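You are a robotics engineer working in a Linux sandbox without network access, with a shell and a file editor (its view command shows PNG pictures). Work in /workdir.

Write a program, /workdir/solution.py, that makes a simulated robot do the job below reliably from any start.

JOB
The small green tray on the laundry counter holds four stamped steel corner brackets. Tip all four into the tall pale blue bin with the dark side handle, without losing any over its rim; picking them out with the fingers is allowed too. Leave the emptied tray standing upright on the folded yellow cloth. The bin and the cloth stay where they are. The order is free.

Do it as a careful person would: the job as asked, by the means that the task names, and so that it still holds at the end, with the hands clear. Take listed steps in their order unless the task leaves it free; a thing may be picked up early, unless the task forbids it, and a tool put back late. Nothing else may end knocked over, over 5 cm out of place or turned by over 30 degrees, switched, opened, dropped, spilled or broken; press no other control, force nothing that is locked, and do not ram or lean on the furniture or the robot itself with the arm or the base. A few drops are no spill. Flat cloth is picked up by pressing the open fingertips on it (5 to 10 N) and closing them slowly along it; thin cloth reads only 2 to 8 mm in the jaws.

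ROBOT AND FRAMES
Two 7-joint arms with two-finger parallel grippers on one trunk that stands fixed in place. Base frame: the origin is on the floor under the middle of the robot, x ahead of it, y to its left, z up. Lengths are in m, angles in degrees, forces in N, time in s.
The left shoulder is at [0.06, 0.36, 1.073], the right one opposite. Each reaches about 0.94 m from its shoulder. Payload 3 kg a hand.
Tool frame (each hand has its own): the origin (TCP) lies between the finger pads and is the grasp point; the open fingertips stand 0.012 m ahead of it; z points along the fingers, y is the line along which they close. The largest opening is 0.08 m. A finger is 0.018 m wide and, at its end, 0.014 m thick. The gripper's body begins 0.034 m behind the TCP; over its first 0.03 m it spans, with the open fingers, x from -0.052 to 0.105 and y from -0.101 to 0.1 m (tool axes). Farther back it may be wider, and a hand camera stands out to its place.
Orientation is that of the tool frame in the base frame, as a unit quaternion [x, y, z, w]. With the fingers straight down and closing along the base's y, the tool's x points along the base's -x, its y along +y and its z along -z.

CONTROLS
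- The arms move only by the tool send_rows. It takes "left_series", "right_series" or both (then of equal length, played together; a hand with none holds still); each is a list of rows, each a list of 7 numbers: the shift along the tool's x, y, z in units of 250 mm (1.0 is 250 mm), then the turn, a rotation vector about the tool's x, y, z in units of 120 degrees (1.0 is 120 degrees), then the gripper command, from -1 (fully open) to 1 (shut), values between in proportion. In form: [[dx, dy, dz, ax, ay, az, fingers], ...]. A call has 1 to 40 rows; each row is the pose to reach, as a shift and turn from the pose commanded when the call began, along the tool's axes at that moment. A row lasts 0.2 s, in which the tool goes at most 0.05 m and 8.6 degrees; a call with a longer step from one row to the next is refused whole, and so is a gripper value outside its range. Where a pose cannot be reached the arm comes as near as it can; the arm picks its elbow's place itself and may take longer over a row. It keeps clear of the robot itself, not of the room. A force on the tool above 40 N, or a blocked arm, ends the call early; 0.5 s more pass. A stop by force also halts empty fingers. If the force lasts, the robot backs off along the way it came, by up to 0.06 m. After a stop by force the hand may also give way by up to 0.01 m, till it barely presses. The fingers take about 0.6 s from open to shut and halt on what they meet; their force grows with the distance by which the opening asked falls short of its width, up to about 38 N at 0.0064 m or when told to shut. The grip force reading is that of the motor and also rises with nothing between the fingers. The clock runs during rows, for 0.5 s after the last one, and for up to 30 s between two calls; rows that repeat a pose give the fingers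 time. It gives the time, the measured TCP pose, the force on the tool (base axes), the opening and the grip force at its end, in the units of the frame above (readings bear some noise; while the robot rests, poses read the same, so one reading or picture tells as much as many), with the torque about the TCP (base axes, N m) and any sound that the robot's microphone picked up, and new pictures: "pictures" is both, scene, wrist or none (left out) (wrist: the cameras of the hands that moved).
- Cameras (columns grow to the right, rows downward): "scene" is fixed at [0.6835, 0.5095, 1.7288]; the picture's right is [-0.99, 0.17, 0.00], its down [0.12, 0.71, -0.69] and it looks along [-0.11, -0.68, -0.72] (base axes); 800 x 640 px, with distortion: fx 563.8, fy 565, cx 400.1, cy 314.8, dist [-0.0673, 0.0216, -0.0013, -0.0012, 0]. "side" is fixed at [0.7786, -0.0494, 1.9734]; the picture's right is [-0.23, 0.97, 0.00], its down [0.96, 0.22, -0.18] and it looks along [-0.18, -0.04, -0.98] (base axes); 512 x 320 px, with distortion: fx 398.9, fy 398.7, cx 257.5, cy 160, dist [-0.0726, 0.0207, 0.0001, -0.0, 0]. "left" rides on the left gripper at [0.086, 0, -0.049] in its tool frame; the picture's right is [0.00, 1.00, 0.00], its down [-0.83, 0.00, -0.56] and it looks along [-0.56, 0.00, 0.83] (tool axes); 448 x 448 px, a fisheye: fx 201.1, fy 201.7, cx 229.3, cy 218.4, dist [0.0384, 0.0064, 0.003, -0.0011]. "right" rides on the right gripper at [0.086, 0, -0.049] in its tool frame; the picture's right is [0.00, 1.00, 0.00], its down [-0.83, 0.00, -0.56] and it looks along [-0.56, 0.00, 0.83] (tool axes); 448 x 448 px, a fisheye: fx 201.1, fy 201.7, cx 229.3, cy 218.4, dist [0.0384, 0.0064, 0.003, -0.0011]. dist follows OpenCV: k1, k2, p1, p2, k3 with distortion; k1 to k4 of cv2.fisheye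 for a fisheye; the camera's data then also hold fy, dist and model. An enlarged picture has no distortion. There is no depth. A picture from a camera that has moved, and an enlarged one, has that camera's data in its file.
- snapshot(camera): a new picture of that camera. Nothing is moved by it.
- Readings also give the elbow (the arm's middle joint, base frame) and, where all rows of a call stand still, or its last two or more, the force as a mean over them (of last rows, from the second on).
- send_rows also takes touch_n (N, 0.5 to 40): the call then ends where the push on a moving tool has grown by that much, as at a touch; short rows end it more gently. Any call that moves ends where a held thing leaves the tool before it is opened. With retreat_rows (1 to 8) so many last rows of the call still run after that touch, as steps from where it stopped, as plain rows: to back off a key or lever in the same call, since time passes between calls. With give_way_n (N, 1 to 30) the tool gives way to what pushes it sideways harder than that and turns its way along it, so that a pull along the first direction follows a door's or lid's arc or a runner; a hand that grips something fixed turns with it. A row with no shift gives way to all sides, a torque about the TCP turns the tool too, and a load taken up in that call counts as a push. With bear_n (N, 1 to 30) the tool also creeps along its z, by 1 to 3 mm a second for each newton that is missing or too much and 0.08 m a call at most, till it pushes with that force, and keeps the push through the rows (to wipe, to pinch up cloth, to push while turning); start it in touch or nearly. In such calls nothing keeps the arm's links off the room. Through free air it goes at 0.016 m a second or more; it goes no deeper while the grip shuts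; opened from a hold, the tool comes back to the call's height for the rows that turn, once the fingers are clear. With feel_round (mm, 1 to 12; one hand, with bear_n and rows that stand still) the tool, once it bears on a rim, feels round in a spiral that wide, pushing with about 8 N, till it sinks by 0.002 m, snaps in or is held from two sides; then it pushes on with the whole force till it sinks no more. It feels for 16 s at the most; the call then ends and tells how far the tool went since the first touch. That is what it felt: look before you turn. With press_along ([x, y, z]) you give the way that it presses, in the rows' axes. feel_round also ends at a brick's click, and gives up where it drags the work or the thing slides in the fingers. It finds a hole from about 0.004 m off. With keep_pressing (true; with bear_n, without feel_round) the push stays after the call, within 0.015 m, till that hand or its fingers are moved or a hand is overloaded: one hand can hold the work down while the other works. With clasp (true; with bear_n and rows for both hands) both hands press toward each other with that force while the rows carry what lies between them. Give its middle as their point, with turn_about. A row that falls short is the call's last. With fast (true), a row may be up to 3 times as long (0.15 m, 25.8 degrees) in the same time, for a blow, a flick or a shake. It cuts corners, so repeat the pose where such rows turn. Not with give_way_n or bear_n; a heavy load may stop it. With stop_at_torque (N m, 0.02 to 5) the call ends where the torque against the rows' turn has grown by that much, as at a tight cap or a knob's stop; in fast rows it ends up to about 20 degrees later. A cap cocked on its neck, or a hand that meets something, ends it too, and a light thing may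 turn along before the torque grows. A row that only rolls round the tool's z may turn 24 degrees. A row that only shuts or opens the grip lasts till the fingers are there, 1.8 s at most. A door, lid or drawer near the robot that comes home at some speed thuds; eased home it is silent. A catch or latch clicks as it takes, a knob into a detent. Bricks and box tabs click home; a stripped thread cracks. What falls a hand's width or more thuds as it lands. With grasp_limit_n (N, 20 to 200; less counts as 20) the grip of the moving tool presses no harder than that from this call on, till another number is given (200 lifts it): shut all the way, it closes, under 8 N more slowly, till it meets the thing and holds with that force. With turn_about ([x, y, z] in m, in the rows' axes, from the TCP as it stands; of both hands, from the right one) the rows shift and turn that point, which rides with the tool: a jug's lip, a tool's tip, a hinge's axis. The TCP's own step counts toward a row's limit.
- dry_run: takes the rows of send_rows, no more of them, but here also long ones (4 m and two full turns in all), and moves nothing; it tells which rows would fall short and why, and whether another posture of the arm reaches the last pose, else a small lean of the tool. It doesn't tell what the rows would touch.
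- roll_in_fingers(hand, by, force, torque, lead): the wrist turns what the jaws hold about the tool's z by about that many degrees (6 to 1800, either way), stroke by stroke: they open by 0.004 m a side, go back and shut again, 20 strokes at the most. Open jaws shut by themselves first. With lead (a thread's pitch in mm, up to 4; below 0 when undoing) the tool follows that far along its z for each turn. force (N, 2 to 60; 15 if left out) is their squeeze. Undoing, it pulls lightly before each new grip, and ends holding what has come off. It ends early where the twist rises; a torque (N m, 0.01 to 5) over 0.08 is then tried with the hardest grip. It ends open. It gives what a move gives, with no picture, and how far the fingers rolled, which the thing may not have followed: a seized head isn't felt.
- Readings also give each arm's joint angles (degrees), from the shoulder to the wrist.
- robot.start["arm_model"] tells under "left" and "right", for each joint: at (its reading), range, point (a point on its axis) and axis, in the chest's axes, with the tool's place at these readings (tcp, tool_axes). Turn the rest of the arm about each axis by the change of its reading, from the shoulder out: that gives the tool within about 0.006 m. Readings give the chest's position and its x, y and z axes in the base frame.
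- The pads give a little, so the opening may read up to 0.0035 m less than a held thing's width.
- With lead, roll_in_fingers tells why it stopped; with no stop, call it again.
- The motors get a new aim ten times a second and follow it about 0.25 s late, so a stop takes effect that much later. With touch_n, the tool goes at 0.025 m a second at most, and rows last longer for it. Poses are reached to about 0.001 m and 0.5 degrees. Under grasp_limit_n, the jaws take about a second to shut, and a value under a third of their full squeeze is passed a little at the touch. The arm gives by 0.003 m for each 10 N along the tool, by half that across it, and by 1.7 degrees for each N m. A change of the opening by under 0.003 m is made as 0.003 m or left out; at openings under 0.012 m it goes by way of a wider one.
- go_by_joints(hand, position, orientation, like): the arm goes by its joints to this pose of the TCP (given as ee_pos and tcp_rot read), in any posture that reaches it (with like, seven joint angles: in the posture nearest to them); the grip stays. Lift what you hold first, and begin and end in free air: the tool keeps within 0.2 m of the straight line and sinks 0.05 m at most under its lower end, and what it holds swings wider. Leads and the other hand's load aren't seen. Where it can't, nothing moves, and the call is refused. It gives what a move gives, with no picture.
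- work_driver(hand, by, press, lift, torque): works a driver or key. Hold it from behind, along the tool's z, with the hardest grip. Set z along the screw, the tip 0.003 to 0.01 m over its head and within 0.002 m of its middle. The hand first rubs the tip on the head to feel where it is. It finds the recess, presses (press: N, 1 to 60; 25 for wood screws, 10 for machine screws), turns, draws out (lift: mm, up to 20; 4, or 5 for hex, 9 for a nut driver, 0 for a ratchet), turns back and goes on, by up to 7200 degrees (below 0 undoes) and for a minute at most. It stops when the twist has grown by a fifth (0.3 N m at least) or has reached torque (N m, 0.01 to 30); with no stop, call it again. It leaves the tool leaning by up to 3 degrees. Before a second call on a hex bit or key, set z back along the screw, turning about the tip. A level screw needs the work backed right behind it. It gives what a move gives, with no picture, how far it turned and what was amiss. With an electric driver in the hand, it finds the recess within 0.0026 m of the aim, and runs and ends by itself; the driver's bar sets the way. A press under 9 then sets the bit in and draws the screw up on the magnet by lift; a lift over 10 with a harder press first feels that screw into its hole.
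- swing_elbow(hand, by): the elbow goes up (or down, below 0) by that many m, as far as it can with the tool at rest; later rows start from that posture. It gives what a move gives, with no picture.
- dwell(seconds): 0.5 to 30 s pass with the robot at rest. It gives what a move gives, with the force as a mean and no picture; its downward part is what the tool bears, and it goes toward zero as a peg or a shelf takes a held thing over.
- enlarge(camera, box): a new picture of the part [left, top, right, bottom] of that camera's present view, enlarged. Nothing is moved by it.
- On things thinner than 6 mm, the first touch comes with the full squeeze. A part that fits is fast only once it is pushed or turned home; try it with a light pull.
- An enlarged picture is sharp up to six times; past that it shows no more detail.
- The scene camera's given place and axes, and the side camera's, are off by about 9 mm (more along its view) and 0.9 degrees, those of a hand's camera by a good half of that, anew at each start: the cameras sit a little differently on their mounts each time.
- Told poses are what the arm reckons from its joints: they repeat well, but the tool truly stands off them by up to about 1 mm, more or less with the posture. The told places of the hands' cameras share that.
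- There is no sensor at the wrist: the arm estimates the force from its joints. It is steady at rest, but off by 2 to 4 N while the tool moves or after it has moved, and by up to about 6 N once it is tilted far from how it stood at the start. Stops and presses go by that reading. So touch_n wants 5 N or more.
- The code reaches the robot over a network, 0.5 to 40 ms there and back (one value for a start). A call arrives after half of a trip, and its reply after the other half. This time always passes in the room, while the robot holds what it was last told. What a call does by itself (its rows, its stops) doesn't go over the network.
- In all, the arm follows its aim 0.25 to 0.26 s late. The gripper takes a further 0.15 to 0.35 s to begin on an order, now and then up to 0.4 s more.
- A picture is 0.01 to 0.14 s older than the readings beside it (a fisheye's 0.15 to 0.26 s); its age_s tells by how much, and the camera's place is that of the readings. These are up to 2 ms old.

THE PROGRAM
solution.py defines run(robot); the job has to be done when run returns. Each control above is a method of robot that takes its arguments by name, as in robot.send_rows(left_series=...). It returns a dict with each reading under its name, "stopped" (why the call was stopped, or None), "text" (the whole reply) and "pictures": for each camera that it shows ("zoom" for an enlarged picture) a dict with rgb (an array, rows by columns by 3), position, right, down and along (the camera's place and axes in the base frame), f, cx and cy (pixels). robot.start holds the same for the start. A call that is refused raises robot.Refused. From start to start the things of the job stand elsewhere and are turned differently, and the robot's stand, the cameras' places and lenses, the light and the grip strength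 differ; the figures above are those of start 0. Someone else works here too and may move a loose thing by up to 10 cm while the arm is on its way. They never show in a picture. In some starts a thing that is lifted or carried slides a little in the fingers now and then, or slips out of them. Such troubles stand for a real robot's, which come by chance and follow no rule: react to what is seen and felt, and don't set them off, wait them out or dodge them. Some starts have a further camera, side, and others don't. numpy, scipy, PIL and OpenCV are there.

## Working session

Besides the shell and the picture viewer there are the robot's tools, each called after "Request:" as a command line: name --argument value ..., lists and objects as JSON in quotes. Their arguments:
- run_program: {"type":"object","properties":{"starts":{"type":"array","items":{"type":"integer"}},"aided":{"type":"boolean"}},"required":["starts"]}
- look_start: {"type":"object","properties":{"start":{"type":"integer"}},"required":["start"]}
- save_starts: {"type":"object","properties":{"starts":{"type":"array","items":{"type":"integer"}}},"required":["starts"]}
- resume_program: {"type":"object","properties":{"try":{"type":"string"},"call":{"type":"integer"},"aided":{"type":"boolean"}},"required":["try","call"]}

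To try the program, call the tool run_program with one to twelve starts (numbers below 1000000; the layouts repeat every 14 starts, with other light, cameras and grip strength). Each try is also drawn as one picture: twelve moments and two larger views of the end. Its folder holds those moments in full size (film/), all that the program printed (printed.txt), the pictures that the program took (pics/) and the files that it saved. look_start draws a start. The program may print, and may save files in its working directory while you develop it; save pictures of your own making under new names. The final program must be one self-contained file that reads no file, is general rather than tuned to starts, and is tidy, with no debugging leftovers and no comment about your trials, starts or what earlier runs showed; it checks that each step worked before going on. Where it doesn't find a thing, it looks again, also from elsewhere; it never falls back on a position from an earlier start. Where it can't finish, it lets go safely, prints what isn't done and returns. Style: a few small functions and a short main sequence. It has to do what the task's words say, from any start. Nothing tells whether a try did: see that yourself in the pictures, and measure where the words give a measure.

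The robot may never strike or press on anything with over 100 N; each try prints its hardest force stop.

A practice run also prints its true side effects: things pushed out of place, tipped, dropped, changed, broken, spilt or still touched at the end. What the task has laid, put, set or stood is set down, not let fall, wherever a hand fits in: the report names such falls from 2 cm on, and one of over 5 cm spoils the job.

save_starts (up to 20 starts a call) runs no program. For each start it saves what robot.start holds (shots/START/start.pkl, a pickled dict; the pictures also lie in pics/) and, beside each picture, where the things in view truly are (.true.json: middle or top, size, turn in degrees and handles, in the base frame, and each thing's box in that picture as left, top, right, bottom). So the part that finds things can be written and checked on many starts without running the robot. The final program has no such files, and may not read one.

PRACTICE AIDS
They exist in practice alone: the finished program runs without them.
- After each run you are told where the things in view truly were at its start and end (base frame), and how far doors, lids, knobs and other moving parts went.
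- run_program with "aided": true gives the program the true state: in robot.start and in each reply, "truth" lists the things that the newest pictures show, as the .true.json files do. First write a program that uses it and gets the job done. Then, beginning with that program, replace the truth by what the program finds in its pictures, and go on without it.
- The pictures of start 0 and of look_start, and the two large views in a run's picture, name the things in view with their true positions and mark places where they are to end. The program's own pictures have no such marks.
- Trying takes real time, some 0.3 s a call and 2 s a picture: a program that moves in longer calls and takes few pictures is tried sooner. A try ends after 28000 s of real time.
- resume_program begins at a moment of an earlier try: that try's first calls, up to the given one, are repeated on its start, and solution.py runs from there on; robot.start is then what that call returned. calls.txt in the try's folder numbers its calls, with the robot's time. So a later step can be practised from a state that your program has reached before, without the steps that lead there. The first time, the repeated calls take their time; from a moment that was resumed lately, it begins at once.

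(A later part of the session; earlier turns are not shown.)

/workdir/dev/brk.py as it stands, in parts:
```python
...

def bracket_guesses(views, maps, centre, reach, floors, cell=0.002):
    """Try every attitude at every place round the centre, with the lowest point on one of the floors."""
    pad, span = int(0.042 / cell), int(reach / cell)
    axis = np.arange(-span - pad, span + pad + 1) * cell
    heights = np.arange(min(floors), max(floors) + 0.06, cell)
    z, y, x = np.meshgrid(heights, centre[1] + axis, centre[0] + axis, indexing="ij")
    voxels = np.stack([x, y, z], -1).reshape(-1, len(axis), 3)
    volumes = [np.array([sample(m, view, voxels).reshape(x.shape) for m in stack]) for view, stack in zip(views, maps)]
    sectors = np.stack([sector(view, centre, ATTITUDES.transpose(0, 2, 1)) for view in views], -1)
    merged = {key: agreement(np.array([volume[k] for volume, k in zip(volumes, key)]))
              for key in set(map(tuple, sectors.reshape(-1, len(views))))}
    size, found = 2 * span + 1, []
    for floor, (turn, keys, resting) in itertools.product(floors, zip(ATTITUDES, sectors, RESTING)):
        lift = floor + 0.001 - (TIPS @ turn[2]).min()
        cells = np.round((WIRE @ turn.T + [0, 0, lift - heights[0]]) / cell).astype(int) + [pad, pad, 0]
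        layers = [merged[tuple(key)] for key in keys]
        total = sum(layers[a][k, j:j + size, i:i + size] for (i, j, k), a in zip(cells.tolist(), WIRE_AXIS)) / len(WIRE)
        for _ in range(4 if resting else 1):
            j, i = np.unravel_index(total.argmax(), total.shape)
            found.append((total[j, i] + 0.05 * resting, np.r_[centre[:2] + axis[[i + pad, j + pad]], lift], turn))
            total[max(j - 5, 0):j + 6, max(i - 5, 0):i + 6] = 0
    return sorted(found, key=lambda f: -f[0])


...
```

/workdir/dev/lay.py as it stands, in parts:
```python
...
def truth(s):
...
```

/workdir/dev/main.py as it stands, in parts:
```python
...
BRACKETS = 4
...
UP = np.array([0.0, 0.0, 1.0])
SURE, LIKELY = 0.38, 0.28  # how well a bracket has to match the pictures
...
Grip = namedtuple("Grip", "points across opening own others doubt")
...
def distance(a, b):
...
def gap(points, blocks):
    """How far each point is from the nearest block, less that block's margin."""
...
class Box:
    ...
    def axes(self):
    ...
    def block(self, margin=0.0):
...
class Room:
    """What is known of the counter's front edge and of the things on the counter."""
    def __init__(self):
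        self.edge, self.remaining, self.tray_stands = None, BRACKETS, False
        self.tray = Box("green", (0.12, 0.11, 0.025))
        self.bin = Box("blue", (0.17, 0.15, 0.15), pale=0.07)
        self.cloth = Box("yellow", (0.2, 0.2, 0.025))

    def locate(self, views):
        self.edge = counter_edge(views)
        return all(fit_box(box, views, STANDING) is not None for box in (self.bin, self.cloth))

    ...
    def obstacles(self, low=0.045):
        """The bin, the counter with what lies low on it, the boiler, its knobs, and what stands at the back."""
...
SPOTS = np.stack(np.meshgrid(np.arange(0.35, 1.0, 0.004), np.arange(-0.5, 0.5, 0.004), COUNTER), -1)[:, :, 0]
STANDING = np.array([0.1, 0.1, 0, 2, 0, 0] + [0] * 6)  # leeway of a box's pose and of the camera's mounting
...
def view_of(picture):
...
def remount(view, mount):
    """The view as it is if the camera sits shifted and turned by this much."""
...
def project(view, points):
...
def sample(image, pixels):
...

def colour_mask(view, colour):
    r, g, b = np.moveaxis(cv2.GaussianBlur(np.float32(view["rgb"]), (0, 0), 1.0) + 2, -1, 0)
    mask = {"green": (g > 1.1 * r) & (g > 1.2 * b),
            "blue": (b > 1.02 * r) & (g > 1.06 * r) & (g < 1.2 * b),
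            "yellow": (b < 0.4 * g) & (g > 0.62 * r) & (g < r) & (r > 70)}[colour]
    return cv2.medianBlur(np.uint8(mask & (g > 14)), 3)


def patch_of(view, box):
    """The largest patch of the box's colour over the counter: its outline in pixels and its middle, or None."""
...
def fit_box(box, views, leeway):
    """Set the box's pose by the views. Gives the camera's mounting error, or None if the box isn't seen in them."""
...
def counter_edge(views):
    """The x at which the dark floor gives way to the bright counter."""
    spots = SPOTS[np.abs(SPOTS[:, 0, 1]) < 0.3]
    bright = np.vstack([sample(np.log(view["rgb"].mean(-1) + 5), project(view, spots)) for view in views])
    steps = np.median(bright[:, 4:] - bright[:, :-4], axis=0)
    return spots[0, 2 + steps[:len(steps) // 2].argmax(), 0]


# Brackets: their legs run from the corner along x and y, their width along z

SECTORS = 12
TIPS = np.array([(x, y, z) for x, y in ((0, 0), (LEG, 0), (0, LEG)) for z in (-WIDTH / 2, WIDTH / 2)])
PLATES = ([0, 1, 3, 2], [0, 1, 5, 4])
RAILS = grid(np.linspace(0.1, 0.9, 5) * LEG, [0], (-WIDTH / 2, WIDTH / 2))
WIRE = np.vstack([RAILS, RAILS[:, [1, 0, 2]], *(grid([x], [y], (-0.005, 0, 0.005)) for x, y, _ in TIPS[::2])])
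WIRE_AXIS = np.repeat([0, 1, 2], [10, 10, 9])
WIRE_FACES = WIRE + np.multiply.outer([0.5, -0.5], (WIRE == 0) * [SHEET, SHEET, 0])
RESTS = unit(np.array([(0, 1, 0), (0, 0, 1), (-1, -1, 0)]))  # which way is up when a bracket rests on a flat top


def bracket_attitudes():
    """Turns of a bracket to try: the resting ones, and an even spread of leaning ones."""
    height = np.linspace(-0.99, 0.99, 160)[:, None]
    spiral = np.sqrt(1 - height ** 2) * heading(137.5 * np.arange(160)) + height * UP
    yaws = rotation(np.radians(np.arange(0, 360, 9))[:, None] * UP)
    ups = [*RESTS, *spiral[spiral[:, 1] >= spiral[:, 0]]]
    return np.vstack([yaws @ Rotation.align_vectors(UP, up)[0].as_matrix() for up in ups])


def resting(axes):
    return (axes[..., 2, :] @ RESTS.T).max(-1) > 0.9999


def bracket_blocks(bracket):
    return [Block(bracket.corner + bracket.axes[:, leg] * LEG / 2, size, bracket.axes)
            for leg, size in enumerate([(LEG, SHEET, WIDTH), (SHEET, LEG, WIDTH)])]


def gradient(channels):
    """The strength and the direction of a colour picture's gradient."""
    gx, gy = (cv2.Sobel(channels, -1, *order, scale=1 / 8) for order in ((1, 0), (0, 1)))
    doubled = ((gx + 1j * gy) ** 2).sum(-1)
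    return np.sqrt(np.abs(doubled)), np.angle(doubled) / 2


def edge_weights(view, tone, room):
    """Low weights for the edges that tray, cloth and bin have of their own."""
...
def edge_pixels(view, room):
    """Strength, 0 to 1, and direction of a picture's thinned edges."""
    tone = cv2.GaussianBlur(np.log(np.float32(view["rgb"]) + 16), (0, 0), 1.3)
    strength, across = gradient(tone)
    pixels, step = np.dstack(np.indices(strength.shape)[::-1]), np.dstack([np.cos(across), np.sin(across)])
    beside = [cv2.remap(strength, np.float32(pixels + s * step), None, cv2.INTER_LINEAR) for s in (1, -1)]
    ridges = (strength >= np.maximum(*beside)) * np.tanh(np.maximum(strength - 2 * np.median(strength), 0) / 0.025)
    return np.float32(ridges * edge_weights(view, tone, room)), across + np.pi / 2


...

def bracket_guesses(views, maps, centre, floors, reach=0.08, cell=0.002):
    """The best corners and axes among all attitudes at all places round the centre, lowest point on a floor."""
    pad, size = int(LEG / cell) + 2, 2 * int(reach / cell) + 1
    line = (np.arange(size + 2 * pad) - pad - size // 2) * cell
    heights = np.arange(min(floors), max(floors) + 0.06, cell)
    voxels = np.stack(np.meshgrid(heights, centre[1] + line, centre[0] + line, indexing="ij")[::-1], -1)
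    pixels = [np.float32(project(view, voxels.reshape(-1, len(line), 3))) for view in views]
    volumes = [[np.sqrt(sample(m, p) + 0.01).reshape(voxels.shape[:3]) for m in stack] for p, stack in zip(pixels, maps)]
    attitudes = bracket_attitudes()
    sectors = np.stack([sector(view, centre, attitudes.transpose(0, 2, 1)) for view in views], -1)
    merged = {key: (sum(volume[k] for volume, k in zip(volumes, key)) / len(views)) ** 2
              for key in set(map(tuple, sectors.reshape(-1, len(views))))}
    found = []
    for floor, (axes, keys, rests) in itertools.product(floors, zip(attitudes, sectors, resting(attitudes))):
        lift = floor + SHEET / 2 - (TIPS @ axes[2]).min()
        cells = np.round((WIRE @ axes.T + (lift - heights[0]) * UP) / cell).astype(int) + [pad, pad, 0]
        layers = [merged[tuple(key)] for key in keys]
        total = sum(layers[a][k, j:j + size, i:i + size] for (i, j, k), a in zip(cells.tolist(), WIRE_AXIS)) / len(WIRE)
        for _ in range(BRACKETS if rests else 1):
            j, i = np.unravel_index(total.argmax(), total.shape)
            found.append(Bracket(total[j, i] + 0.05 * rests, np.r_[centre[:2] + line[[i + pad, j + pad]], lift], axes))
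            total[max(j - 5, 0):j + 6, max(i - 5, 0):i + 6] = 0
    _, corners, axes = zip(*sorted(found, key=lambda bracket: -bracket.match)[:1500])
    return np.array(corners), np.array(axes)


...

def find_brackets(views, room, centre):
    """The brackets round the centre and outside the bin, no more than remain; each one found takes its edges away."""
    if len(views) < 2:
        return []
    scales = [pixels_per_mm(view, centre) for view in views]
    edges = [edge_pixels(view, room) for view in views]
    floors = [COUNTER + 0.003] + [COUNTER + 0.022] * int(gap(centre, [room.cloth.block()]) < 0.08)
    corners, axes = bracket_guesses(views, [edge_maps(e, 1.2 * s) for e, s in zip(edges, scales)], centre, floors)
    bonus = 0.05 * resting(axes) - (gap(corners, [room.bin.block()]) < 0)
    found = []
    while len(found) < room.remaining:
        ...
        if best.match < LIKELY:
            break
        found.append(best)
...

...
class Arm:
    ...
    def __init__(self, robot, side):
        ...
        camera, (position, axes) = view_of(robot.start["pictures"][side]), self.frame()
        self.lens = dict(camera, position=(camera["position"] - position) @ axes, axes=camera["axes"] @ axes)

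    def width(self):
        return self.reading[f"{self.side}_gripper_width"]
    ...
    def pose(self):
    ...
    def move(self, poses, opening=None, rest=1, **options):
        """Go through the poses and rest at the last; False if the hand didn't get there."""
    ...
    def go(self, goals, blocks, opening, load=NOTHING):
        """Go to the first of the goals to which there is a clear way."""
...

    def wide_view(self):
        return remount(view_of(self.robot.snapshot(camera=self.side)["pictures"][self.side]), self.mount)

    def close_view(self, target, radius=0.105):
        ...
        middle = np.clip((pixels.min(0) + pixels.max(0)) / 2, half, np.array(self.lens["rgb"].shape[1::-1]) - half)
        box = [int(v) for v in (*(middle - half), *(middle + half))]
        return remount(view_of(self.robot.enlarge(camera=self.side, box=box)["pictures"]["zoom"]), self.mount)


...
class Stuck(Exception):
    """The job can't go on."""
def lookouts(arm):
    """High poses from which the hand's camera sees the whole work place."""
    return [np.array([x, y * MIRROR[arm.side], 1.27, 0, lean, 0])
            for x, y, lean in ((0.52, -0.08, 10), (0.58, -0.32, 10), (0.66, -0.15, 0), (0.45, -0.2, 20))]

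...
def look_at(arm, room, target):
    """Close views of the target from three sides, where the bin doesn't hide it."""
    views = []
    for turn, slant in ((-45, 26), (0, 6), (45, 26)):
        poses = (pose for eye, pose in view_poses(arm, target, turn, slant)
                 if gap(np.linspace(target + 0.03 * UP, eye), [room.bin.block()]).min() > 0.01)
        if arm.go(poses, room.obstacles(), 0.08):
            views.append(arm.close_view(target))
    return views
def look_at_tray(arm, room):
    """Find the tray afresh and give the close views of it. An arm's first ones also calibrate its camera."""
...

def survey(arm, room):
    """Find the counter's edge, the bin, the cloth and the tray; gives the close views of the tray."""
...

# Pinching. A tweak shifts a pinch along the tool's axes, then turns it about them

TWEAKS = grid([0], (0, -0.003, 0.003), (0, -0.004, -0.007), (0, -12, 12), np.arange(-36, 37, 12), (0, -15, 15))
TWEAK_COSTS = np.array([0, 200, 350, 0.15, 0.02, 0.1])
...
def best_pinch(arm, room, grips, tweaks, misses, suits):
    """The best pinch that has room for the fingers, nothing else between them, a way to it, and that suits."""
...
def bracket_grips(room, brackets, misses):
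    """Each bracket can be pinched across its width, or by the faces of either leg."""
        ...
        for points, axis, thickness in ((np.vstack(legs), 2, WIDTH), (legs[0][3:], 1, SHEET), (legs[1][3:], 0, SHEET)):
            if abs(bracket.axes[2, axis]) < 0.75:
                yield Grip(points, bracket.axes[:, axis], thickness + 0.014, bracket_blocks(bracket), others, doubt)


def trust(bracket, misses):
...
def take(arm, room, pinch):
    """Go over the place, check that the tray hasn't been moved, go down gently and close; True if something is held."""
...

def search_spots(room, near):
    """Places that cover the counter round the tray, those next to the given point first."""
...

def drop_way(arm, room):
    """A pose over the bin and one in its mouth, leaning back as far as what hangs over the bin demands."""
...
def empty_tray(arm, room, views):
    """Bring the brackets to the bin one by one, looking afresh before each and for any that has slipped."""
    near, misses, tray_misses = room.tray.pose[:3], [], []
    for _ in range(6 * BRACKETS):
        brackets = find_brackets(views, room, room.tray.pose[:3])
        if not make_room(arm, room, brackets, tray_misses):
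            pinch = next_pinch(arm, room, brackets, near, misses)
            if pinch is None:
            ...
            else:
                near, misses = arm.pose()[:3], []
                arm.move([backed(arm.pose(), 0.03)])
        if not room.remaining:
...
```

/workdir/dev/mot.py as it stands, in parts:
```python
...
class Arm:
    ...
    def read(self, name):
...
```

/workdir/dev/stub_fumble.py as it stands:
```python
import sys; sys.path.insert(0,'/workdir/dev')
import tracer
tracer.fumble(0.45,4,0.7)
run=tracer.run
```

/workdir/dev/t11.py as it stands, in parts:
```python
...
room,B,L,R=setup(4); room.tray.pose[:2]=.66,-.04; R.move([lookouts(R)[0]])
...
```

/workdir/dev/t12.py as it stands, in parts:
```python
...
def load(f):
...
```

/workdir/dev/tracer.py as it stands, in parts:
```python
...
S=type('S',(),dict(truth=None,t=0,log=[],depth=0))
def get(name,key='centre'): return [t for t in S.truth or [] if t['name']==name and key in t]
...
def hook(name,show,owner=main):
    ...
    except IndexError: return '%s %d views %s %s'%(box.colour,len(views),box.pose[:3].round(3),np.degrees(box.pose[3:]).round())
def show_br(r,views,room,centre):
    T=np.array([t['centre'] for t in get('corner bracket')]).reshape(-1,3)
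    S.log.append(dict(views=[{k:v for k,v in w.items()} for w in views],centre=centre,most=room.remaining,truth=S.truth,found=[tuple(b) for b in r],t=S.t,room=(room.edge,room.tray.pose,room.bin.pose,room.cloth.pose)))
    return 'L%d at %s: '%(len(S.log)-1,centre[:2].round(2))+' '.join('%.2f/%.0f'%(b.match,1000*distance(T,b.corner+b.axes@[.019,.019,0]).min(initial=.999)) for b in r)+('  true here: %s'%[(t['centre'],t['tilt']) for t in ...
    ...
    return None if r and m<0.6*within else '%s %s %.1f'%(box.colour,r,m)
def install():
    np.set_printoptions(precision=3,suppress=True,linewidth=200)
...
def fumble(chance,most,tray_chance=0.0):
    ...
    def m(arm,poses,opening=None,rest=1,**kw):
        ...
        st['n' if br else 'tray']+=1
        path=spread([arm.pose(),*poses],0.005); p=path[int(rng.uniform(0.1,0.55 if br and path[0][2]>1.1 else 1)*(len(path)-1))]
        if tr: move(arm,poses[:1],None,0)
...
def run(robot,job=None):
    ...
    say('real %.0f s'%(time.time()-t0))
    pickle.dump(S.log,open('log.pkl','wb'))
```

```bash
cd /workdir; python - <<'E'
import re
s=open('dev/main.py').read()
def rep(a,b):
    global s
    assert s.count(a)==1,(s.count(a),a)
    s=s.replace(a,b)

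rep('''        self.edge, self.remaining, self.tray_stands = None, BRACKETS, False
''','''        self.edge, self.first_views, self.remaining, self.tray_stands = None, [], BRACKETS, False
''')
rep('''        self.edge = counter_edge(views)
''','''        self.edge, self.first_views = counter_edge(views), views
''')
rep('''def colour_mask(view, colour):
    r, g, b = np.moveaxis(cv2.GaussianBlur(np.float32(view["rgb"]), (0, 0), 1.0) + 2, -1, 0)
    mask = {"green": (g > 1.1 * r) & (g > 1.2 * b),
            "blue": (b > 1.02 * r) & (g > 1.06 * r) & (g < 1.2 * b),
''','''def white_balance(view):
    """The gains for red, green and blue that give the counter its own beige."""
    middle = SPOTS[(np.abs(SPOTS[..., 0] - 0.66) < 0.14) & (np.abs(SPOTS[..., 1]) < 0.3)]
    colours = sample(view["rgb"], project(view, middle[None]))[0] + 2
    return np.float32([1.25, 1, 0.755] / np.median(colours / colours[:, [1]], axis=0))


def colour_mask(view, colour):
    r, g, b = np.moveaxis(cv2.GaussianBlur(np.float32(view["rgb"]), (0, 0), 1.0) + 2, -1, 0)
    mask = {"green": (g > 1.1 * r) & (g > 1.2 * b),
            "blue": (b > 0.96 * r) & (g > 1.03 * r) & (g < 1.2 * b),
''')
rep('''def gradient(channels):
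    """The strength and the direction of a colour picture's gradient."""
    gx, gy = (cv2.Sobel(channels, -1, *order, scale=1 / 8) for order in ((1, 0), (0, 1)))
    doubled = ((gx + 1j * gy) ** 2).sum(-1)
    return np.sqrt(np.abs(doubled)), np.angle(doubled) / 2


''','')
rep('''    return spots[0, 2 + steps[:len(steps) // 2].argmax(), 0]
''','''    return spots[0, 2 + steps[:len(steps) // 2].argmax(), 0]


def tones(view):
    return cv2.GaussianBlur(np.log(np.float32(view["rgb"]) + 16), (0, 0), 1.3)


def gradient(channels):
    """The strength and the direction of a colour picture's gradient."""
    gx, gy = (cv2.Sobel(channels, -1, *order, scale=1 / 8) for order in ((1, 0), (0, 1)))
    doubled = ((gx + 1j * gy) ** 2).sum(-1)
    return np.sqrt(np.abs(doubled)), np.angle(doubled) / 2


def clutter(view, room):
    """How strong the edges are that the view shows at each of the SPOTS, apart from the tray's."""
    strength = np.float32(gradient(tones(view))[0])
    if patch := patch_of(view, room.tray):
        tray = cv2.fillPoly(0 * strength, [cv2.convexHull(patch[0])], 1)
        strength *= 1 - cv2.dilate(tray, np.ones((7, 7)))
    return sample(strength, project(view, SPOTS + 0.01 * UP))


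def changed_spots(views, room):
    """Places on the counter where the views show something that the first ones from the same poses didn't."""
    news = [clutter(now, room) - cv2.dilate(clutter(first, room), np.ones((3, 3)))
            for first, now in zip(room.first_views, views)]
    change = cv2.GaussianBlur(np.clip(np.array(news) / 0.02 - 0.3, 0, 1).mean(0), (0, 0), 3)
    change *= (SPOTS[..., 0] > room.edge) & (gap(SPOTS + 0.01 * UP, [room.bin.block(), room.tray.block()]) > 0)
    while change.max() > 0.05:
        spot = SPOTS[np.unravel_index(change.argmax(), change.shape)]
        yield spot
        change[distance(SPOTS, spot) < 0.05] = 0
''')
rep('''    tone = cv2.GaussianBlur(np.log(np.float32(view["rgb"]) + 16), (0, 0), 1.3)
''','''    tone = tones(view)
''')
rep("def bracket_guesses(views, maps, centre, floors, reach=0.08, cell=0.002):","def bracket_guesses(views, maps, centre, reach, floors, cell=0.002):")
rep('''def find_brackets(views, room, centre):
    """The brackets round the centre and outside the bin,''','''def find_brackets(views, room, centre, reach):
    """The brackets near the centre and outside the bin,''')
rep("zip(edges, scales)], centre, floors)","zip(edges, scales)], centre, reach, floors)")
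rep('''axes=camera["axes"] @ axes)
''','''axes=camera["axes"] @ axes)
        self.gains = white_balance(camera)
''')
rep('''    def wide_view(self):
        return remount(view_of(self.robot.snapshot(camera=self.side)["pictures"][self.side]), self.mount)
''','''    def view(self, take, **options):
        """A corrected picture, taken once the arm has come to rest."""
        self.robot.dwell(seconds=0.5)
        picture, = take(camera=self.side, **options)["pictures"].values()
        return remount(view_of(dict(picture, rgb=picture["rgb"] * self.gains)), self.mount)

    def wide_view(self):
        return self.view(self.robot.snapshot)
''')
rep('''        box = [int(v) for v in (*(middle - half), *(middle + half))]
        return remount(view_of(self.robot.enlarge(camera=self.side, box=box)["pictures"]["zoom"]), self.mount)
''','''        return self.view(self.robot.enlarge, box=[int(v) for v in (*(middle - half), *(middle + half))])
''')
rep("((0.52, -0.08, 10), (0.58, -0.32, 10), (0.66, -0.15, 0), (0.45, -0.2, 20))","((0.52, -0.32, 10), (0.66, -0.2, 0), (0.56, 0.1, 15), (0.52, -0.08, 10))")
rep('''    for turn, slant in ((-45, 26), (0, 6), (45, 26)):
''','''    for turn, slant in ((-45, 26), (0, 6), (45, 26), (-80, 20), (-20, 30), (80, 20), (20, 30)):
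''')
rep('''        if arm.go(poses, room.obstacles(), 0.08):
''','''        if len(views) < 3 and arm.go(poses, room.obstacles(), 0.08):
''')
a=s.index('def survey(arm, room):'); b=s.index('# Pinching.')
s=s[:a]+'''def look_around(arm):
    """A wide view from each lookout."""
    views = []
    for lookout in lookouts(arm):
        arm.move([lookout], 0.08)
        views.append(arm.wide_view())
    return views


def survey(arm, room):
    """Find the counter's edge, the bin, the cloth and the tray; gives the close views of the tray."""
    for _ in range(2):
        wide = look_around(arm)
        if room.locate(wide):
            close = look_at_tray(arm, room)
            room.locate([remount(view, arm.mount) for view in wide])
            return close
    raise Stuck("the bin or the cloth can't be found")


'''+s[b:]
rep("np.arange(-36, 37, 12), (0, -15, 15))","np.arange(-36, 37, 12), np.arange(-45, 46, 15))")
rep('''            if abs(bracket.axes[2, axis]) < 0.75:
                yield Grip(points, bracket.axes[:, axis], thickness + 0.014, bracket_blocks(bracket), others, doubt)
''','''            if abs(bracket.axes[2, axis]) < 0.75:
                for play, cost in ((0.014, 0), (0.03, 2)):
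                    yield Grip(points, bracket.axes[:, axis], thickness + play, bracket_blocks(bracket), others, doubt + cost)
''')
a=s.index('def search_spots('); b=s.index('def drop_way(')
s=s[:a]+'''def sightings(arm, room, in_tray):
    """The brackets in the tray, then those at each place on the counter that has changed."""
    yield in_tray
    if arm.go(lookouts(arm), room.obstacles(), 0.08):
        for spot in itertools.islice(changed_spots(look_around(arm), room), room.remaining + 2):
            yield find_brackets(look_at(arm, room, spot), room, spot, 0.05)


def next_pinch(arm, room, in_tray, misses):
    """The best pinch on a bracket; the search ends as soon as there is one on a sure bracket."""
    pinches = []
    for brackets in sightings(arm, room, in_tray):
        pinch = best_pinch(arm, room, bracket_grips(room, brackets, misses), TWEAKS, misses, lambda _: True)
        pinches += [pinch] if pinch else []
        if pinch and max(trust(bracket, misses) for bracket in brackets) >= SURE:
            break
    return min(pinches, key=lambda pinch: pinch.cost, default=None)


'''+s[b:]
rep("    near, misses, tray_misses = room.tray.pose[:3], [], []\n","    misses, tray_misses = [], []\n")
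rep("find_brackets(views, room, room.tray.pose[:3])","find_brackets(views, room, room.tray.pose[:3], 0.08)")
rep("next_pinch(arm, room, brackets, near, misses)","next_pinch(arm, room, brackets, misses)")
rep('''                near, misses = arm.pose()[:3], []
''','')
rep("for _ in range(6 * BRACKETS):","for _ in range(4 * BRACKETS):")
open('dev/main.py','w').write(s)

t=open('dev/tracer.py').read()
t=t.replace("def show_br(r,views,room,centre):","def small(w): return dict(w,rgb=np.uint8(np.clip(w['rgb'],0,255)+.49))\ndef show_br(r,views,room,centre,reach):")
t=t.replace("views=[{k:v for k,v in w.items()} for w in views],centre=centre,","views=[small(w) for w in views],centre=centre,reach=reach,")
t=t.replace("def install():","""def show_around(r,arm):
    S.around.append(dict(views=[small(w) for w in r],truth=S.truth,t=S.t,room=S.room and (S.room.edge,S.room.tray.pose,S.room.bin.pose,S.room.cloth.pose)))
    if len(S.around)>1:
        T=np.array([t['centre'] for t in get('corner bracket')]).reshape(-1,3)
        return 'A%d spots %s true %s'%(len(S.around)-1,[(s[:2].round(2).tolist(),int(1000*distance(T[:,:2],s[:2]).min(initial=.999))) for s in itertools.islice(changed_spots(r,S.room),6)],[t.round(3).tolist() for t in T if distance(t[:2],S.room.bin.pose[:2])>0.075])
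def keep_room(r,room,views): S.room=room
def install():
    S.around=[]; S.room=None; hook('look_around',show_around); hook('locate',keep_room,main.Room)""")
t=t.replace("pickle.dump(S.log,open('log.pkl','wb'))","pickle.dump(S.log,open('log.pkl','wb')); pickle.dump(S.around,open('around.pkl','wb'))")
t=t.replace("rng.uniform(0.1,0.55 if br and path[0][2]>1.1 else 1)","rng.uniform(0.1,0.3 if br and path[0][2]>1.1 else 1)")
open('dev/tracer.py','w').write(t)
E
cat dev/t10.py; cat dev/t11.py
```

```text
# offline planning with a kinematic fake robot
from main import *; import main,pickle,time; from lay import get,truth
np.set_printoptions(precision=3,suppress=True,linewidth=200)
class Fake:
    def __init__(s,st): s.start=st; s.r=dict(st)
    def send_rows(s,**kw):
        side='left' if 'left_series' in kw else 'right'; row=np.array(kw[side+'_series'][-1])
        R=Rotation.from_quat(s.r[side+'_tcp_rot']); s.r=dict(s.r)
        s.r[side+'_ee_pos']=s.r[side+'_ee_pos']+R.apply(row[:3]*.25); s.r[side+'_tcp_rot']=(R*Rotation.from_rotvec(row[3:6]*120,degrees=True)).as_quat(); s.r['stopped']=None
        s.r[side+'_gripper_width']=max((1-row[6])*.04,.002)
        return s.r
def setup(s):
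    st=pickle.load(open(f'/workdir/shots/{s}/start.pkl','rb')); T=truth(s); room=Room(); room.edge=.488
    t=get(T,'ready tray')[0]; b=get(T,'dehumidifier tank','top')[0]; c=get(T,'microfibre cloth')[0]
    room.tray.pose=np.r_[t['centre'][:2],.92,np.radians(t['yaw']),0,0]; room.bin.pose=np.r_[b['top'][:2],.92,np.radians(b['yaw']),0,0]; room.cloth.pose=np.r_[c['centre'][:2],.92,0.14,0,0]
    B=[]
    for x in get(T,'corner bracket'):
        e=heading(x['yaw']); B.append(Bracket(.5,np.r_[(x['centre']-.019*e)[:2],.925],np.stack([e,UP,np.cross(e,UP)],-1)))
    f=Fake(st); return room,B,Arm(f,'left'),Arm(f,'right')
if __name__=='__main__':
  Arm.close_view=lambda s,t:s.pose(); main.tray_stayed=lambda *a:True
  for s in range(14):
    room,B,L,R=setup(s); t0=time.time()
    R.move([lookouts(R)[1]],.08); V=look_at(R,room,room.tray.pose[:3])
    spots=SPOTS.reshape(-1,3); spots = spots[(gap(spots, [room.bin.block()]) > 0) & (spots[:, 1] > room.bin.pose[1]) & (spots[:, 1] < room.cloth.pose[1])]
    here=room.tray.pose[:3].copy(); goal = spots[np.argmax(elbow_room(R, room, spots) - 0.1 * distance(spots, here))]
    mv=elbow_room(R,room,goal)>elbow_room(R,room,here)+.03
    print(s,len(V),'here',here[:2],'%.3f'%elbow_room(R,room,here),'goal',goal[:2],'%.3f'%elbow_room(R,room,goal),mv and move_tray(R,room,B,goal,0,[]),R.pose().round(2) if mv else '','%.1fs'%(time.time()-t0))
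    if mv: room.tray.pose[:3]=goal; B=[b._replace(corner=b.corner+goal-here) for b in B]
    t0=time.time(); out=[]
    while B:
        p=best_pinch(R,room,bracket_grips(room,B,[]),TWEAKS,[],lambda _:True)
        if p is None: out.append(None); break
        out.append('%.1f/%.0f'%(p.cost,p.opening*1000)); B.pop(int(np.argmin([distance(b.corner,p.pose[:3]) for b in B])))
    d=next(drop_ways(R,room),None); R.move([backed(p.pose,.03)]) if p else 0
    sh=hand_shape(WIDTH,BRACKET_LOAD); r=next(R.exits(R.pose(),sh,room.obstacles(low=-.03)),None); R.move([r])
    print('    ',out,'%.1fs'%(time.time()-t0),'drop',d and d[1],d and R.route(d[0],sh,room.obstacles()) is not None,end=' ')
    L.park([]); V=look_at(L,room,room.tray.pose[:3]); print('left',len(V),move_tray(L,room,[],room.cloth.pose[:3]+.021*UP,.022,[]),L.pose().round(2))
from t10 import *
for s in (0,3,7,11,13):
    room,B,L,R=setup(s)
    for dx in (-.006,0,.006):
        room.edge=.488-dx
        try: print(s,dx,*drop_way(R,room))
        except Stuck: print(s,dx,None)
# graspability of resting brackets in the tray
rng=np.random.default_rng(0)
room,B,L,R=setup(4); room.tray.pose[:2]=.66,-.04; R.move([lookouts(R)[0]])
for name,up in zip(('upright','side','tent'),RESTS):
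  for mode in ('wall','corner'):
    out=[]
    for k in range(25):
        room.tray.pose[3]=rng.uniform(0,3.14); A=room.tray.axes()
        yaw=rng.uniform(0,6.28) if k%2 else rng.integers(4)*np.pi/2+rng.normal()*.05+(np.pi/4 if name=='tent' else 0)*0
        ax=rotation(yaw*UP)@Rotation.align_vectors(UP,up)[0].as_matrix()
        P=TIPS@ax.T; half=room.tray.size[:2]/2-.005
        c=np.r_[half[0]-P[:,0].max(), half[1]-P[:,1].max() if mode=='corner' else -P[:,1].mean(), .005-P[:,2].min()]
        b=Bracket(.5,room.tray.place(c),A@ax)
        p=best_pinch(R,room,bracket_grips(room,[b],[]),TWEAKS,[],lambda _:True)
        out.append('%.0f'%p.cost if p else '-')
    print(name,mode,'aligned',' '.join(out[::2]),'| random',' '.join(out[1::2]))
```

```bash
cd /workdir; cat > dev/t9.py <<'E'
from main import *; from data import *; from lay import get,truth; import t12
np.set_printoptions(precision=1,suppress=True,linewidth=200)
def err(box,t,k='centre',per=180): return np.r_[(box.pose[:2]-t[k][:2])*1000,(np.degrees(box.pose[3])-t.get('yaw',6)+per/2)%per-per/2] if box.pose is not None else np.full(3,99.)
fs=sorted(glob.glob('/workdir/runs/011_start41/pics/*right.png')); g=white_balance(t12.load(fs[0])); print(g*100)
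V=[dict(v,rgb=v['rgb']*g) for v in map(t12.load,fs[1:])]; room=Room(); print(room.locate(V),err(room.bin,dict(top=[0.804,-0.217],yaw=-50),'top'))
E=[]
for s in range(1000,1040):
    st=pickle.load(open(f'/workdir/shots/{s}/start.pkl','rb')); T=truth(s); room=Room()
    V=[view_of(st['pictures'][c]) for c in ('right',)]; V=[dict(v,rgb=v['rgb']*white_balance(v)) for v in V]
    for b in (room.tray,room.bin,room.cloth): fit_box(b,V,STANDING)
    E.append(np.r_[err(room.tray,get(T,'ready tray')[0]),err(room.bin,get(T,'dehumidifier tank','top')[0],'top'),err(room.cloth,get(T,'microfibre cloth')[0],per=90)])
    if np.abs(E[-1]).max()>20: print(s,E[-1])
print(np.percentile(np.abs(E),[50,90],axis=0))
E
python dev/t9.py; python dev/t11.py 2>&1 | tail -6; cp dev/stub_fumble.py solution.py; sed -i 's/fumble(0.45,4,0.7)/fumble(0.5,3,0.0)/' solution.py
```

```text
[ 95.1 100.  104.2]
True [-1.6 -3.1  1.1]
1001 [ -4.3  -4.7  89.2 -11.9  -3.4   7.4  -8.1  -5.6   1.2]
1007 [-10.9  -9.3   1.5 -28.9  -6.   -2.7 -14.  -14.9   1.8]
1008 [-23.5 -15.2 -89.2 -14.5   0.3   1.2 -12.4 -11.9   2.2]
1013 [ -0.  -16.8  88.9   7.5   5.1  -2.4   3.2  -7.    1.8]
1022 [  5.9   2.6 -88.7  -4.5  -0.3  -1.4  -5.7  -6.7   2.2]
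1026 [ -2.5   2.4 -89.2 -17.6  -2.1   3.6  -9.9 -10.2   2.1]
1030 [  0.4 -11.2  89.6  -0.2  -0.2   0.5   3.7  -5.    1.4]
1033 [  2.6 -20.   -1.2 -10.7 -14.6  -0.9  -3.9 -25.9   1.9]
1036 [-16.6 -14.8 -89.5  -4.9  -2.7  -1.1 -10.  -10.6   2.1]
[[ 5.7  4.   1.   5.1  3.2  1.1  6.5  6.6  1.9]
 [10.9 11.5 89.2 14.6  9.3  3.3 12.5 12.5  2.5]]
upright wall aligned 2 2 2 1 1 2 2 2 2 1 2 0 2 | random 0 1 0 2 2 0 2 2 2 2 0 0
upright corner aligned 1 2 1 2 2 2 2 2 2 2 2 2 2 | random 2 2 0 2 2 2 2 1 0 0 2 2
side wall aligned 3 3 3 3 3 3 3 3 3 3 3 3 3 | random 3 3 6 3 3 3 4 3 3 7 3 7
side corner aligned - 3 - 3 3 - 3 - 3 3 3 3 3 | random 8 3 3 12 - 3 3 3 3 - 8 -
tent wall aligned 0 1 0 1 0 1 0 0 1 0 1 0 0 | random 2 5 4 1 7 7 4 7 0 0 1 6
tent corner aligned 1 1 2 4 1 0 1 1 3 0 4 4 0 | random 7 7 7 2 6 1 1 2 7 6 7 6
```

Request:
run_program --starts '[42,43,44,45,46,47]' --aided true

```text
start 42: the program ran to its end; ended at 635 s after 444 calls; force stops 0; side effects: none; picture: runs/013_start42/film.png
truly, at the start (base frame, m): corner bracket middle [0.698, -0.005, 0.944], turned -145.0 degrees; dehumidifier tank top [0.79, -0.289, 0.924], turned 165.0 degrees; corner bracket middle [0.727, -0.046, 0.944], turned -145.0 degrees; corner bracket middle [0.739, 0.023, 0.944], turned -145.0 degrees; corner bracket middle [0.768, -0.018, 0.944], turned -145.0 degrees; ready tray middle [0.733, -0.011, 0.932], turned -55.0 degrees; microfibre cloth middle [0.692, 0.212, 0.931], its own corners [[0.776, 0.321, 0.923], [0.766, 0.325, 0.928], [0.764, 0.324, 0.934], [0.778, 0.302, 0.941]], 28% lying open; first element switch middle [0.818, -0.425, 1.34], turned to 50.0 degrees (shut 0.0, open 50.0)
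truly, at the end (base frame, m): corner bracket middle [0.756, -0.279, 0.944], turned 158.0 degrees; dehumidifier tank top [0.79, -0.289, 0.924], turned 165.0 degrees; corner bracket middle [0.848, -0.267, 0.932], turned 153.0 degrees; corner bracket middle [0.862, -0.265, 0.932], turned -12.0 degrees; corner bracket middle [0.825, -0.338, 0.926], turned 10.0 degrees; ready tray middle [0.688, 0.209, 0.954], turned -56.0 degrees; microfibre cloth middle [0.692, 0.212, 0.931], its own corners [[0.776, 0.321, 0.923], [0.766, 0.325, 0.928], [0.764, 0.324, 0.934], [0.778, 0.302, 0.941]], 28% lying open; first element switch middle [0.818, -0.425, 1.34], turned to 50.0 degrees (shut 0.0, open 50.0); second element switch middle [0.818, -0.495, 1.34], turned to 50.0 degrees (shut 0.0, open 50.0); loop shut-off valve middle [0.698, -0.662, 1.494], turned to 90.0 degrees (shut 0.0, open 90.0); boiler temperature dial middle [0.815, -0.47, 1.455], turned to 90.0 degrees (shut 0.0, open 180.0); pump speed dial middle [0.807, -0.623, 1.3], turned to 60.0 degrees (shut 0.0, open 120.0)
truly, parts that move: first element switch turns from 0 (shut) to 50 (open) degrees: 50 at the start, 50 to 50 on the way, 50 at the end; second element switch turns from 0 (shut) to 50 (open) degrees: 50 at the start, 50 to 50 on the way, 50 at the end; boiler temperature dial turns from 0 (shut) to 180 (open) degrees: 90 at the start, 90 to 90 on the way, 90 at the end; pump speed dial turns from 0 (shut) to 120 (open) degrees: 60 at the start, 60 to 60 on the way, 60 at the end; loop shut-off valve turns from 0 (shut) to 90 (open) degrees: 90 at the start, 90 to 90 on the way, 90 at the end

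start 43: the program ran to its end; ended at 454 s after 308 calls; force stops 0; side effects: none; picture: runs/013_start43/film.png
truly, at the start (base frame, m): corner bracket middle [0.737, -0.037, 0.944], turned 18.0 degrees; dehumidifier tank top [0.67, -0.28, 0.924], turned -99.0 degrees; corner bracket middle [0.722, 0.01, 0.944], turned 18.0 degrees; corner bracket middle [0.69, -0.052, 0.944], turned 18.0 degrees; corner bracket middle [0.675, -0.005, 0.944], turned 18.0 degrees; ready tray middle [0.706, -0.021, 0.932], turned 108.0 degrees; microfibre cloth middle [0.692, 0.212, 0.931], its own corners [[0.776, 0.321, 0.923], [0.766, 0.325, 0.928], [0.764, 0.324, 0.934], [0.778, 0.302, 0.941]], 28% lying open; first element switch middle [0.818, -0.425, 1.34], turned to 50.0 degrees (shut 0.0, open 50.0); boiler temperature dial middle [0.815, -0.47, 1.455], turned to 90.0 degrees (shut 0.0, open 180.0); second element switch middle [0.818, -0.495, 1.34], turned to 50.0 degrees (shut 0.0, open 50.0); dehumidifier tank middle [0.646, -0.276, 0.995], turned -99.0 degrees
truly, at the end (base frame, m): corner bracket middle [0.657, -0.182, 0.928], turned -157.0 degrees; dehumidifier tank top [0.67, -0.28, 0.924], turned -99.0 degrees; corner bracket middle [0.689, -0.28, 0.944], turned 0.0 degrees; corner bracket middle [0.709, -0.328, 0.944], turned -102.0 degrees; corner bracket middle [0.696, -0.329, 0.932], turned 23.0 degrees; ready tray middle [0.69, 0.208, 0.954], turned 107.0 degrees; microfibre cloth middle [0.692, 0.212, 0.931], its own corners [[0.776, 0.321, 0.923], [0.766, 0.325, 0.928], [0.764, 0.324, 0.934], [0.778, 0.302, 0.941]], 28% lying open; first element switch middle [0.818, -0.425, 1.34], turned to 50.0 degrees (shut 0.0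, open 50.0); second element switch middle [0.818, -0.495, 1.34], turned to 50.0 degrees (shut 0.0, open 50.0); dehumidifier tank middle [0.646, -0.276, 0.995], turned -99.0 degrees; loop shut-off valve middle [0.698, -0.662, 1.494], turned to 90.0 degrees (shut 0.0, open 90.0); boiler temperature dial middle [0.815, -0.47, 1.455], turned to 90.0 degrees (shut 0.0, open 180.0); pump speed dial middle [0.807, -0.623, 1.3], turned to 60.0 degrees (shut 0.0, open 120.0)
truly, parts that move: first element switch turns from 0 (shut) to 50 (open) degrees: 50 at the start, 50 to 50 on the way, 50 at the end; boiler temperature dial turns from 0 (shut) to 180 (open) degrees: 90 at the start, 90 to 90 on the way, 90 at the end; second element switch turns from 0 (shut) to 50 (open) degrees: 50 at the start, 50 to 50 on the way, 50 at the end; pump speed dial turns from 0 (shut) to 120 (open) degrees: 60 at the start, 60 to 60 on the way, 60 at the end; loop shut-off valve turns from 0 (shut) to 90 (open) degrees: 90 at the start, 90 to 90 on the way, 90 at the end

start 44: the program ran to its end; ended at 402 s after 269 calls; force stops 0; side effects: none; picture: runs/013_start44/film.png
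truly, at the start (base frame, m): corner bracket middle [0.674, 0.004, 0.944], turned -98.0 degrees; dehumidifier tank top [0.763, -0.253, 0.924], turned -98.0 degrees; corner bracket middle [0.724, -0.002, 0.944], turned -98.0 degrees; corner bracket middle [0.68, 0.054, 0.944], turned -98.0 degrees; corner bracket middle [0.73, 0.047, 0.944], turned -98.0 degrees; ready tray middle [0.702, 0.026, 0.932], turned -8.0 degrees; microfibre cloth middle [0.692, 0.212, 0.931], its own corners [[0.776, 0.321, 0.923], [0.766, 0.325, 0.928], [0.764, 0.324, 0.934], [0.778, 0.302, 0.941]], 28% lying open; first element switch middle [0.818, -0.425, 1.34], turned to 50.0 degrees (shut 0.0, open 50.0); dehumidifier tank middle [0.738, -0.25, 0.995], turned -98.0 degrees; second element switch middle [0.818, -0.495, 1.34], turned to 50.0 degrees (shut 0.0, open 50.0)
truly, at the end (base frame, m): corner bracket middle [0.789, -0.281, 0.944], turned 146.0 degrees; dehumidifier tank top [0.763, -0.253, 0.924], turned -98.0 degrees; corner bracket middle [0.81, -0.233, 0.932], turned 25.0 degrees; corner bracket middle [0.743, -0.256, 0.944], turned 160.0 degrees; corner bracket middle [0.758, -0.215, 0.932], turned 174.0 degrees; ready tray middle [0.688, 0.206, 0.954], turned -8.0 degrees; microfibre cloth middle [0.692, 0.212, 0.931], its own corners [[0.776, 0.321, 0.923], [0.766, 0.325, 0.928], [0.764, 0.324, 0.934], [0.778, 0.301, 0.941]], 28% lying open; first element switch middle [0.818, -0.425, 1.34], turned to 50.0 degrees (shut 0.0, open 50.0); second element switch middle [0.818, -0.495, 1.34], turned to 50.0 degrees (shut 0.0, open 50.0)
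truly, parts that move: first element switch turns from 0 (shut) to 50 (open) degrees: 50 at the start, 50 to 50 on the way, 50 at the end; second element switch turns from 0 (shut) to 50 (open) degrees: 50 at the start, 50 to 50 on the way, 50 at the end

start 45: the program ran to its end; ended at 675 s after 490 calls; force stops 0; side effects: bracket on the floor; picture: runs/013_start45/film.png
truly, at the start (base frame, m): corner bracket middle [0.583, -0.046, 0.944], turned 91.0 degrees; dehumidifier tank top [0.811, -0.243, 0.924], turned 118.0 degrees; corner bracket middle [0.533, -0.047, 0.944], turned 91.0 degrees; corner bracket middle [0.583, -0.096, 0.944], turned 91.0 degrees; corner bracket middle [0.533, -0.097, 0.944], turned 91.0 degrees; ready tray middle [0.558, -0.071, 0.932], turned -179.0 degrees; microfibre cloth middle [0.692, 0.212, 0.931], its own corners [[0.776, 0.321, 0.923], [0.766, 0.325, 0.928], [0.764, 0.324, 0.934], [0.778, 0.302, 0.941]], 28% lying open; first element switch middle [0.818, -0.425, 1.34], turned to 50.0 degrees (shut 0.0, open 50.0); second element switch middle [0.818, -0.495, 1.34], turned to 50.0 degrees (shut 0.0, open 50.0); boiler temperature dial middle [0.815, -0.47, 1.455], turned to 90.0 degrees (shut 0.0, open 180.0); dehumidifier tank middle [0.833, -0.232, 0.995], turned 118.0 degrees; pump speed dial middle [0.807, -0.623, 1.3], turned to 60.0 degrees (shut 0.0, open 120.0)
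truly, at the end (base frame, m): corner bracket middle [0.837, -0.226, 0.932], turned 98.0 degrees; dehumidifier tank top [0.811, -0.243, 0.924], turned 118.0 degrees; corner bracket middle [0.199, -0.296, 0.008], turned -174.0 degrees; corner bracket middle [0.803, -0.227, 0.944], turned 83.0 degrees; corner bracket middle [0.84, -0.221, 0.932], turned 96.0 degrees; ready tray middle [0.694, 0.208, 0.954], turned -180.0 degrees; microfibre cloth middle [0.692, 0.212, 0.931], its own corners [[0.776, 0.321, 0.923], [0.766, 0.325, 0.928], [0.764, 0.324, 0.934], [0.778, 0.302, 0.941]], 28% lying open; first element switch middle [0.818, -0.425, 1.34], turned to 50.0 degrees (shut 0.0, open 50.0); second element switch middle [0.818, -0.495, 1.34], turned to 50.0 degrees (shut 0.0, open 50.0); loop shut-off valve middle [0.698, -0.662, 1.494], turned to 90.0 degrees (shut 0.0, open 90.0); boiler temperature dial middle [0.815, -0.47, 1.455], turned to 90.0 degrees (shut 0.0, open 180.0); pump speed dial middle [0.807, -0.623, 1.3], turned to 60.0 degrees (shut 0.0, open 120.0)
truly, parts that move: first element switch turns from 0 (shut) to 50 (open) degrees: 50 at the start, 50 to 50 on the way, 50 at the end; second element switch turns from 0 (shut) to 50 (open) degrees: 50 at the start, 50 to 50 on the way, 50 at the end; boiler temperature dial turns from 0 (shut) to 180 (open) degrees: 90 at the start, 90 to 90 on the way, 90 at the end; pump speed dial turns from 0 (shut) to 120 (open) degrees: 60 at the start, 60 to 60 on the way, 60 at the end; loop shut-off valve turns from 0 (shut) to 90 (open) degrees: 90 at the start, 90 to 90 on the way, 90 at the end

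start 46: the program ran to its end; ended at 362 s after 244 calls; force stops 0; side effects: none; picture: runs/013_start46/film.png
truly, at the start (base frame, m): corner bracket middle [0.593, -0.066, 0.944], turned -133.0 degrees; dehumidifier tank top [0.616, -0.322, 0.924], turned 81.0 degrees; corner bracket middle [0.629, -0.1, 0.944], turned -133.0 degrees; corner bracket middle [0.627, -0.03, 0.944], turned -133.0 degrees; corner bracket middle [0.663, -0.064, 0.944], turned -133.0 degrees; ready tray middle [0.628, -0.065, 0.932], turned -43.0 degrees; microfibre cloth middle [0.692, 0.162, 0.931], its own corners [[0.776, 0.271, 0.923], [0.766, 0.275, 0.928], [0.764, 0.274, 0.934], [0.778, 0.252, 0.941]], 28% lying open; dehumidifier tank middle [0.64, -0.326, 0.995], turned 81.0 degrees; first element switch middle [0.818, -0.475, 1.34], turned to 50.0 degrees (shut 0.0, open 50.0); second element switch middle [0.818, -0.545, 1.34], turned to 50.0 degrees (shut 0.0, open 50.0); boiler temperature dial middle [0.815, -0.52, 1.455], turned to 90.0 degrees (shut 0.0, open 180.0)
truly, at the end (base frame, m): corner bracket middle [0.668, -0.336, 0.932], turned -81.0 degrees; dehumidifier tank top [0.616, -0.322, 0.924], turned 81.0 degrees; corner bracket middle [0.659, -0.286, 0.932], turned 98.0 degrees; corner bracket middle [0.594, -0.324, 0.944], turned 180.0 degrees; corner bracket middle [0.576, -0.321, 0.933], turned 169.0 degrees; ready tray middle [0.69, 0.158, 0.954], turned -43.0 degrees; microfibre cloth middle [0.692, 0.162, 0.931], its own corners [[0.776, 0.271, 0.923], [0.766, 0.275, 0.928], [0.764, 0.274, 0.934], [0.778, 0.252, 0.941]], 28% lying open; dehumidifier tank middle [0.64, -0.326, 0.995], turned 81.0 degrees; first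 element switch middle [0.818, -0.475, 1.34], turned to 50.0 degrees (shut 0.0, open 50.0); second element switch middle [0.818, -0.545, 1.34], turned to 50.0 degrees (shut 0.0, open 50.0); boiler temperature dial middle [0.815, -0.52, 1.455], turned to 90.0 degrees (shut 0.0, open 180.0)
truly, parts that move: first element switch turns from 0 (shut) to 50 (open) degrees: 50 at the start, 50 to 50 on the way, 50 at the end; second element switch turns from 0 (shut) to 50 (open) degrees: 50 at the start, 50 to 50 on the way, 50 at the end; boiler temperature dial turns from 0 (shut) to 180 (open) degrees: 90 at the start, 90 to 90 on the way, 90 at the end; pump speed dial turns from 0 (shut) to 120 (open) degrees: 60 at the start, 60 to 60 on the way, 60 at the end

start 47: the program ran to its end; ended at 34 s after 25 calls; force stops 0; side effects: none; picture: runs/013_start47/film.png
truly, at the start (base frame, m): corner bracket middle [0.82, -0.062, 0.944], turned 81.0 degrees; dehumidifier tank top [0.627, -0.269, 0.924], turned 77.0 degrees; corner bracket middle [0.77, -0.054, 0.944], turned 81.0 degrees; corner bracket middle [0.812, -0.112, 0.944], turned 81.0 degrees; corner bracket middle [0.762, -0.104, 0.944], turned 81.0 degrees; ready tray middle [0.791, -0.083, 0.932], turned 171.0 degrees; microfibre cloth middle [0.692, 0.212, 0.931], its own corners [[0.776, 0.321, 0.923], [0.766, 0.325, 0.928], [0.764, 0.324, 0.934], [0.778, 0.302, 0.941]], 28% lying open; first element switch middle [0.818, -0.425, 1.34], turned to 50.0 degrees (shut 0.0, open 50.0); dehumidifier tank middle [0.651, -0.275, 0.995], turned 77.0 degrees; boiler temperature dial middle [0.815, -0.47, 1.455], turned to 90.0 degrees (shut 0.0, open 180.0); second element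 switch middle [0.818, -0.495, 1.34], turned to 50.0 degrees (shut 0.0, open 50.0)
truly, at the end (base frame, m): corner bracket middle [0.82, -0.062, 0.944], turned 81.0 degrees; dehumidifier tank top [0.627, -0.269, 0.924], turned 77.0 degrees; corner bracket middle [0.77, -0.054, 0.944], turned 81.0 degrees; corner bracket middle [0.812, -0.112, 0.944], turned 81.0 degrees; corner bracket middle [0.762, -0.104, 0.944], turned 81.0 degrees; ready tray middle [0.791, -0.083, 0.932], turned 171.0 degrees; microfibre cloth middle [0.692, 0.212, 0.931], its own corners [[0.776, 0.321, 0.923], [0.766, 0.325, 0.928], [0.764, 0.324, 0.934], [0.778, 0.302, 0.941]], 28% lying open; dehumidifier tank middle [0.651, -0.275, 0.995], turned 77.0 degrees
truly, parts that move: first element switch turns from 0 (shut) to 50 (open) degrees: 50 at the start, 50 to 50 on the way, 50 at the end; boiler temperature dial turns from 0 (shut) to 180 (open) degrees: 90 at the start, 90 to 90 on the way, 90 at the end; second element switch turns from 0 (shut) to 50 (open) degrees: 50 at the start, 50 to 50 on the way, 50 at the end; pump speed dial turns from 0 (shut) to 120 (open) degrees: 60 at the start, 60 to 60 on the way, 60 at the end
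CRASH
```

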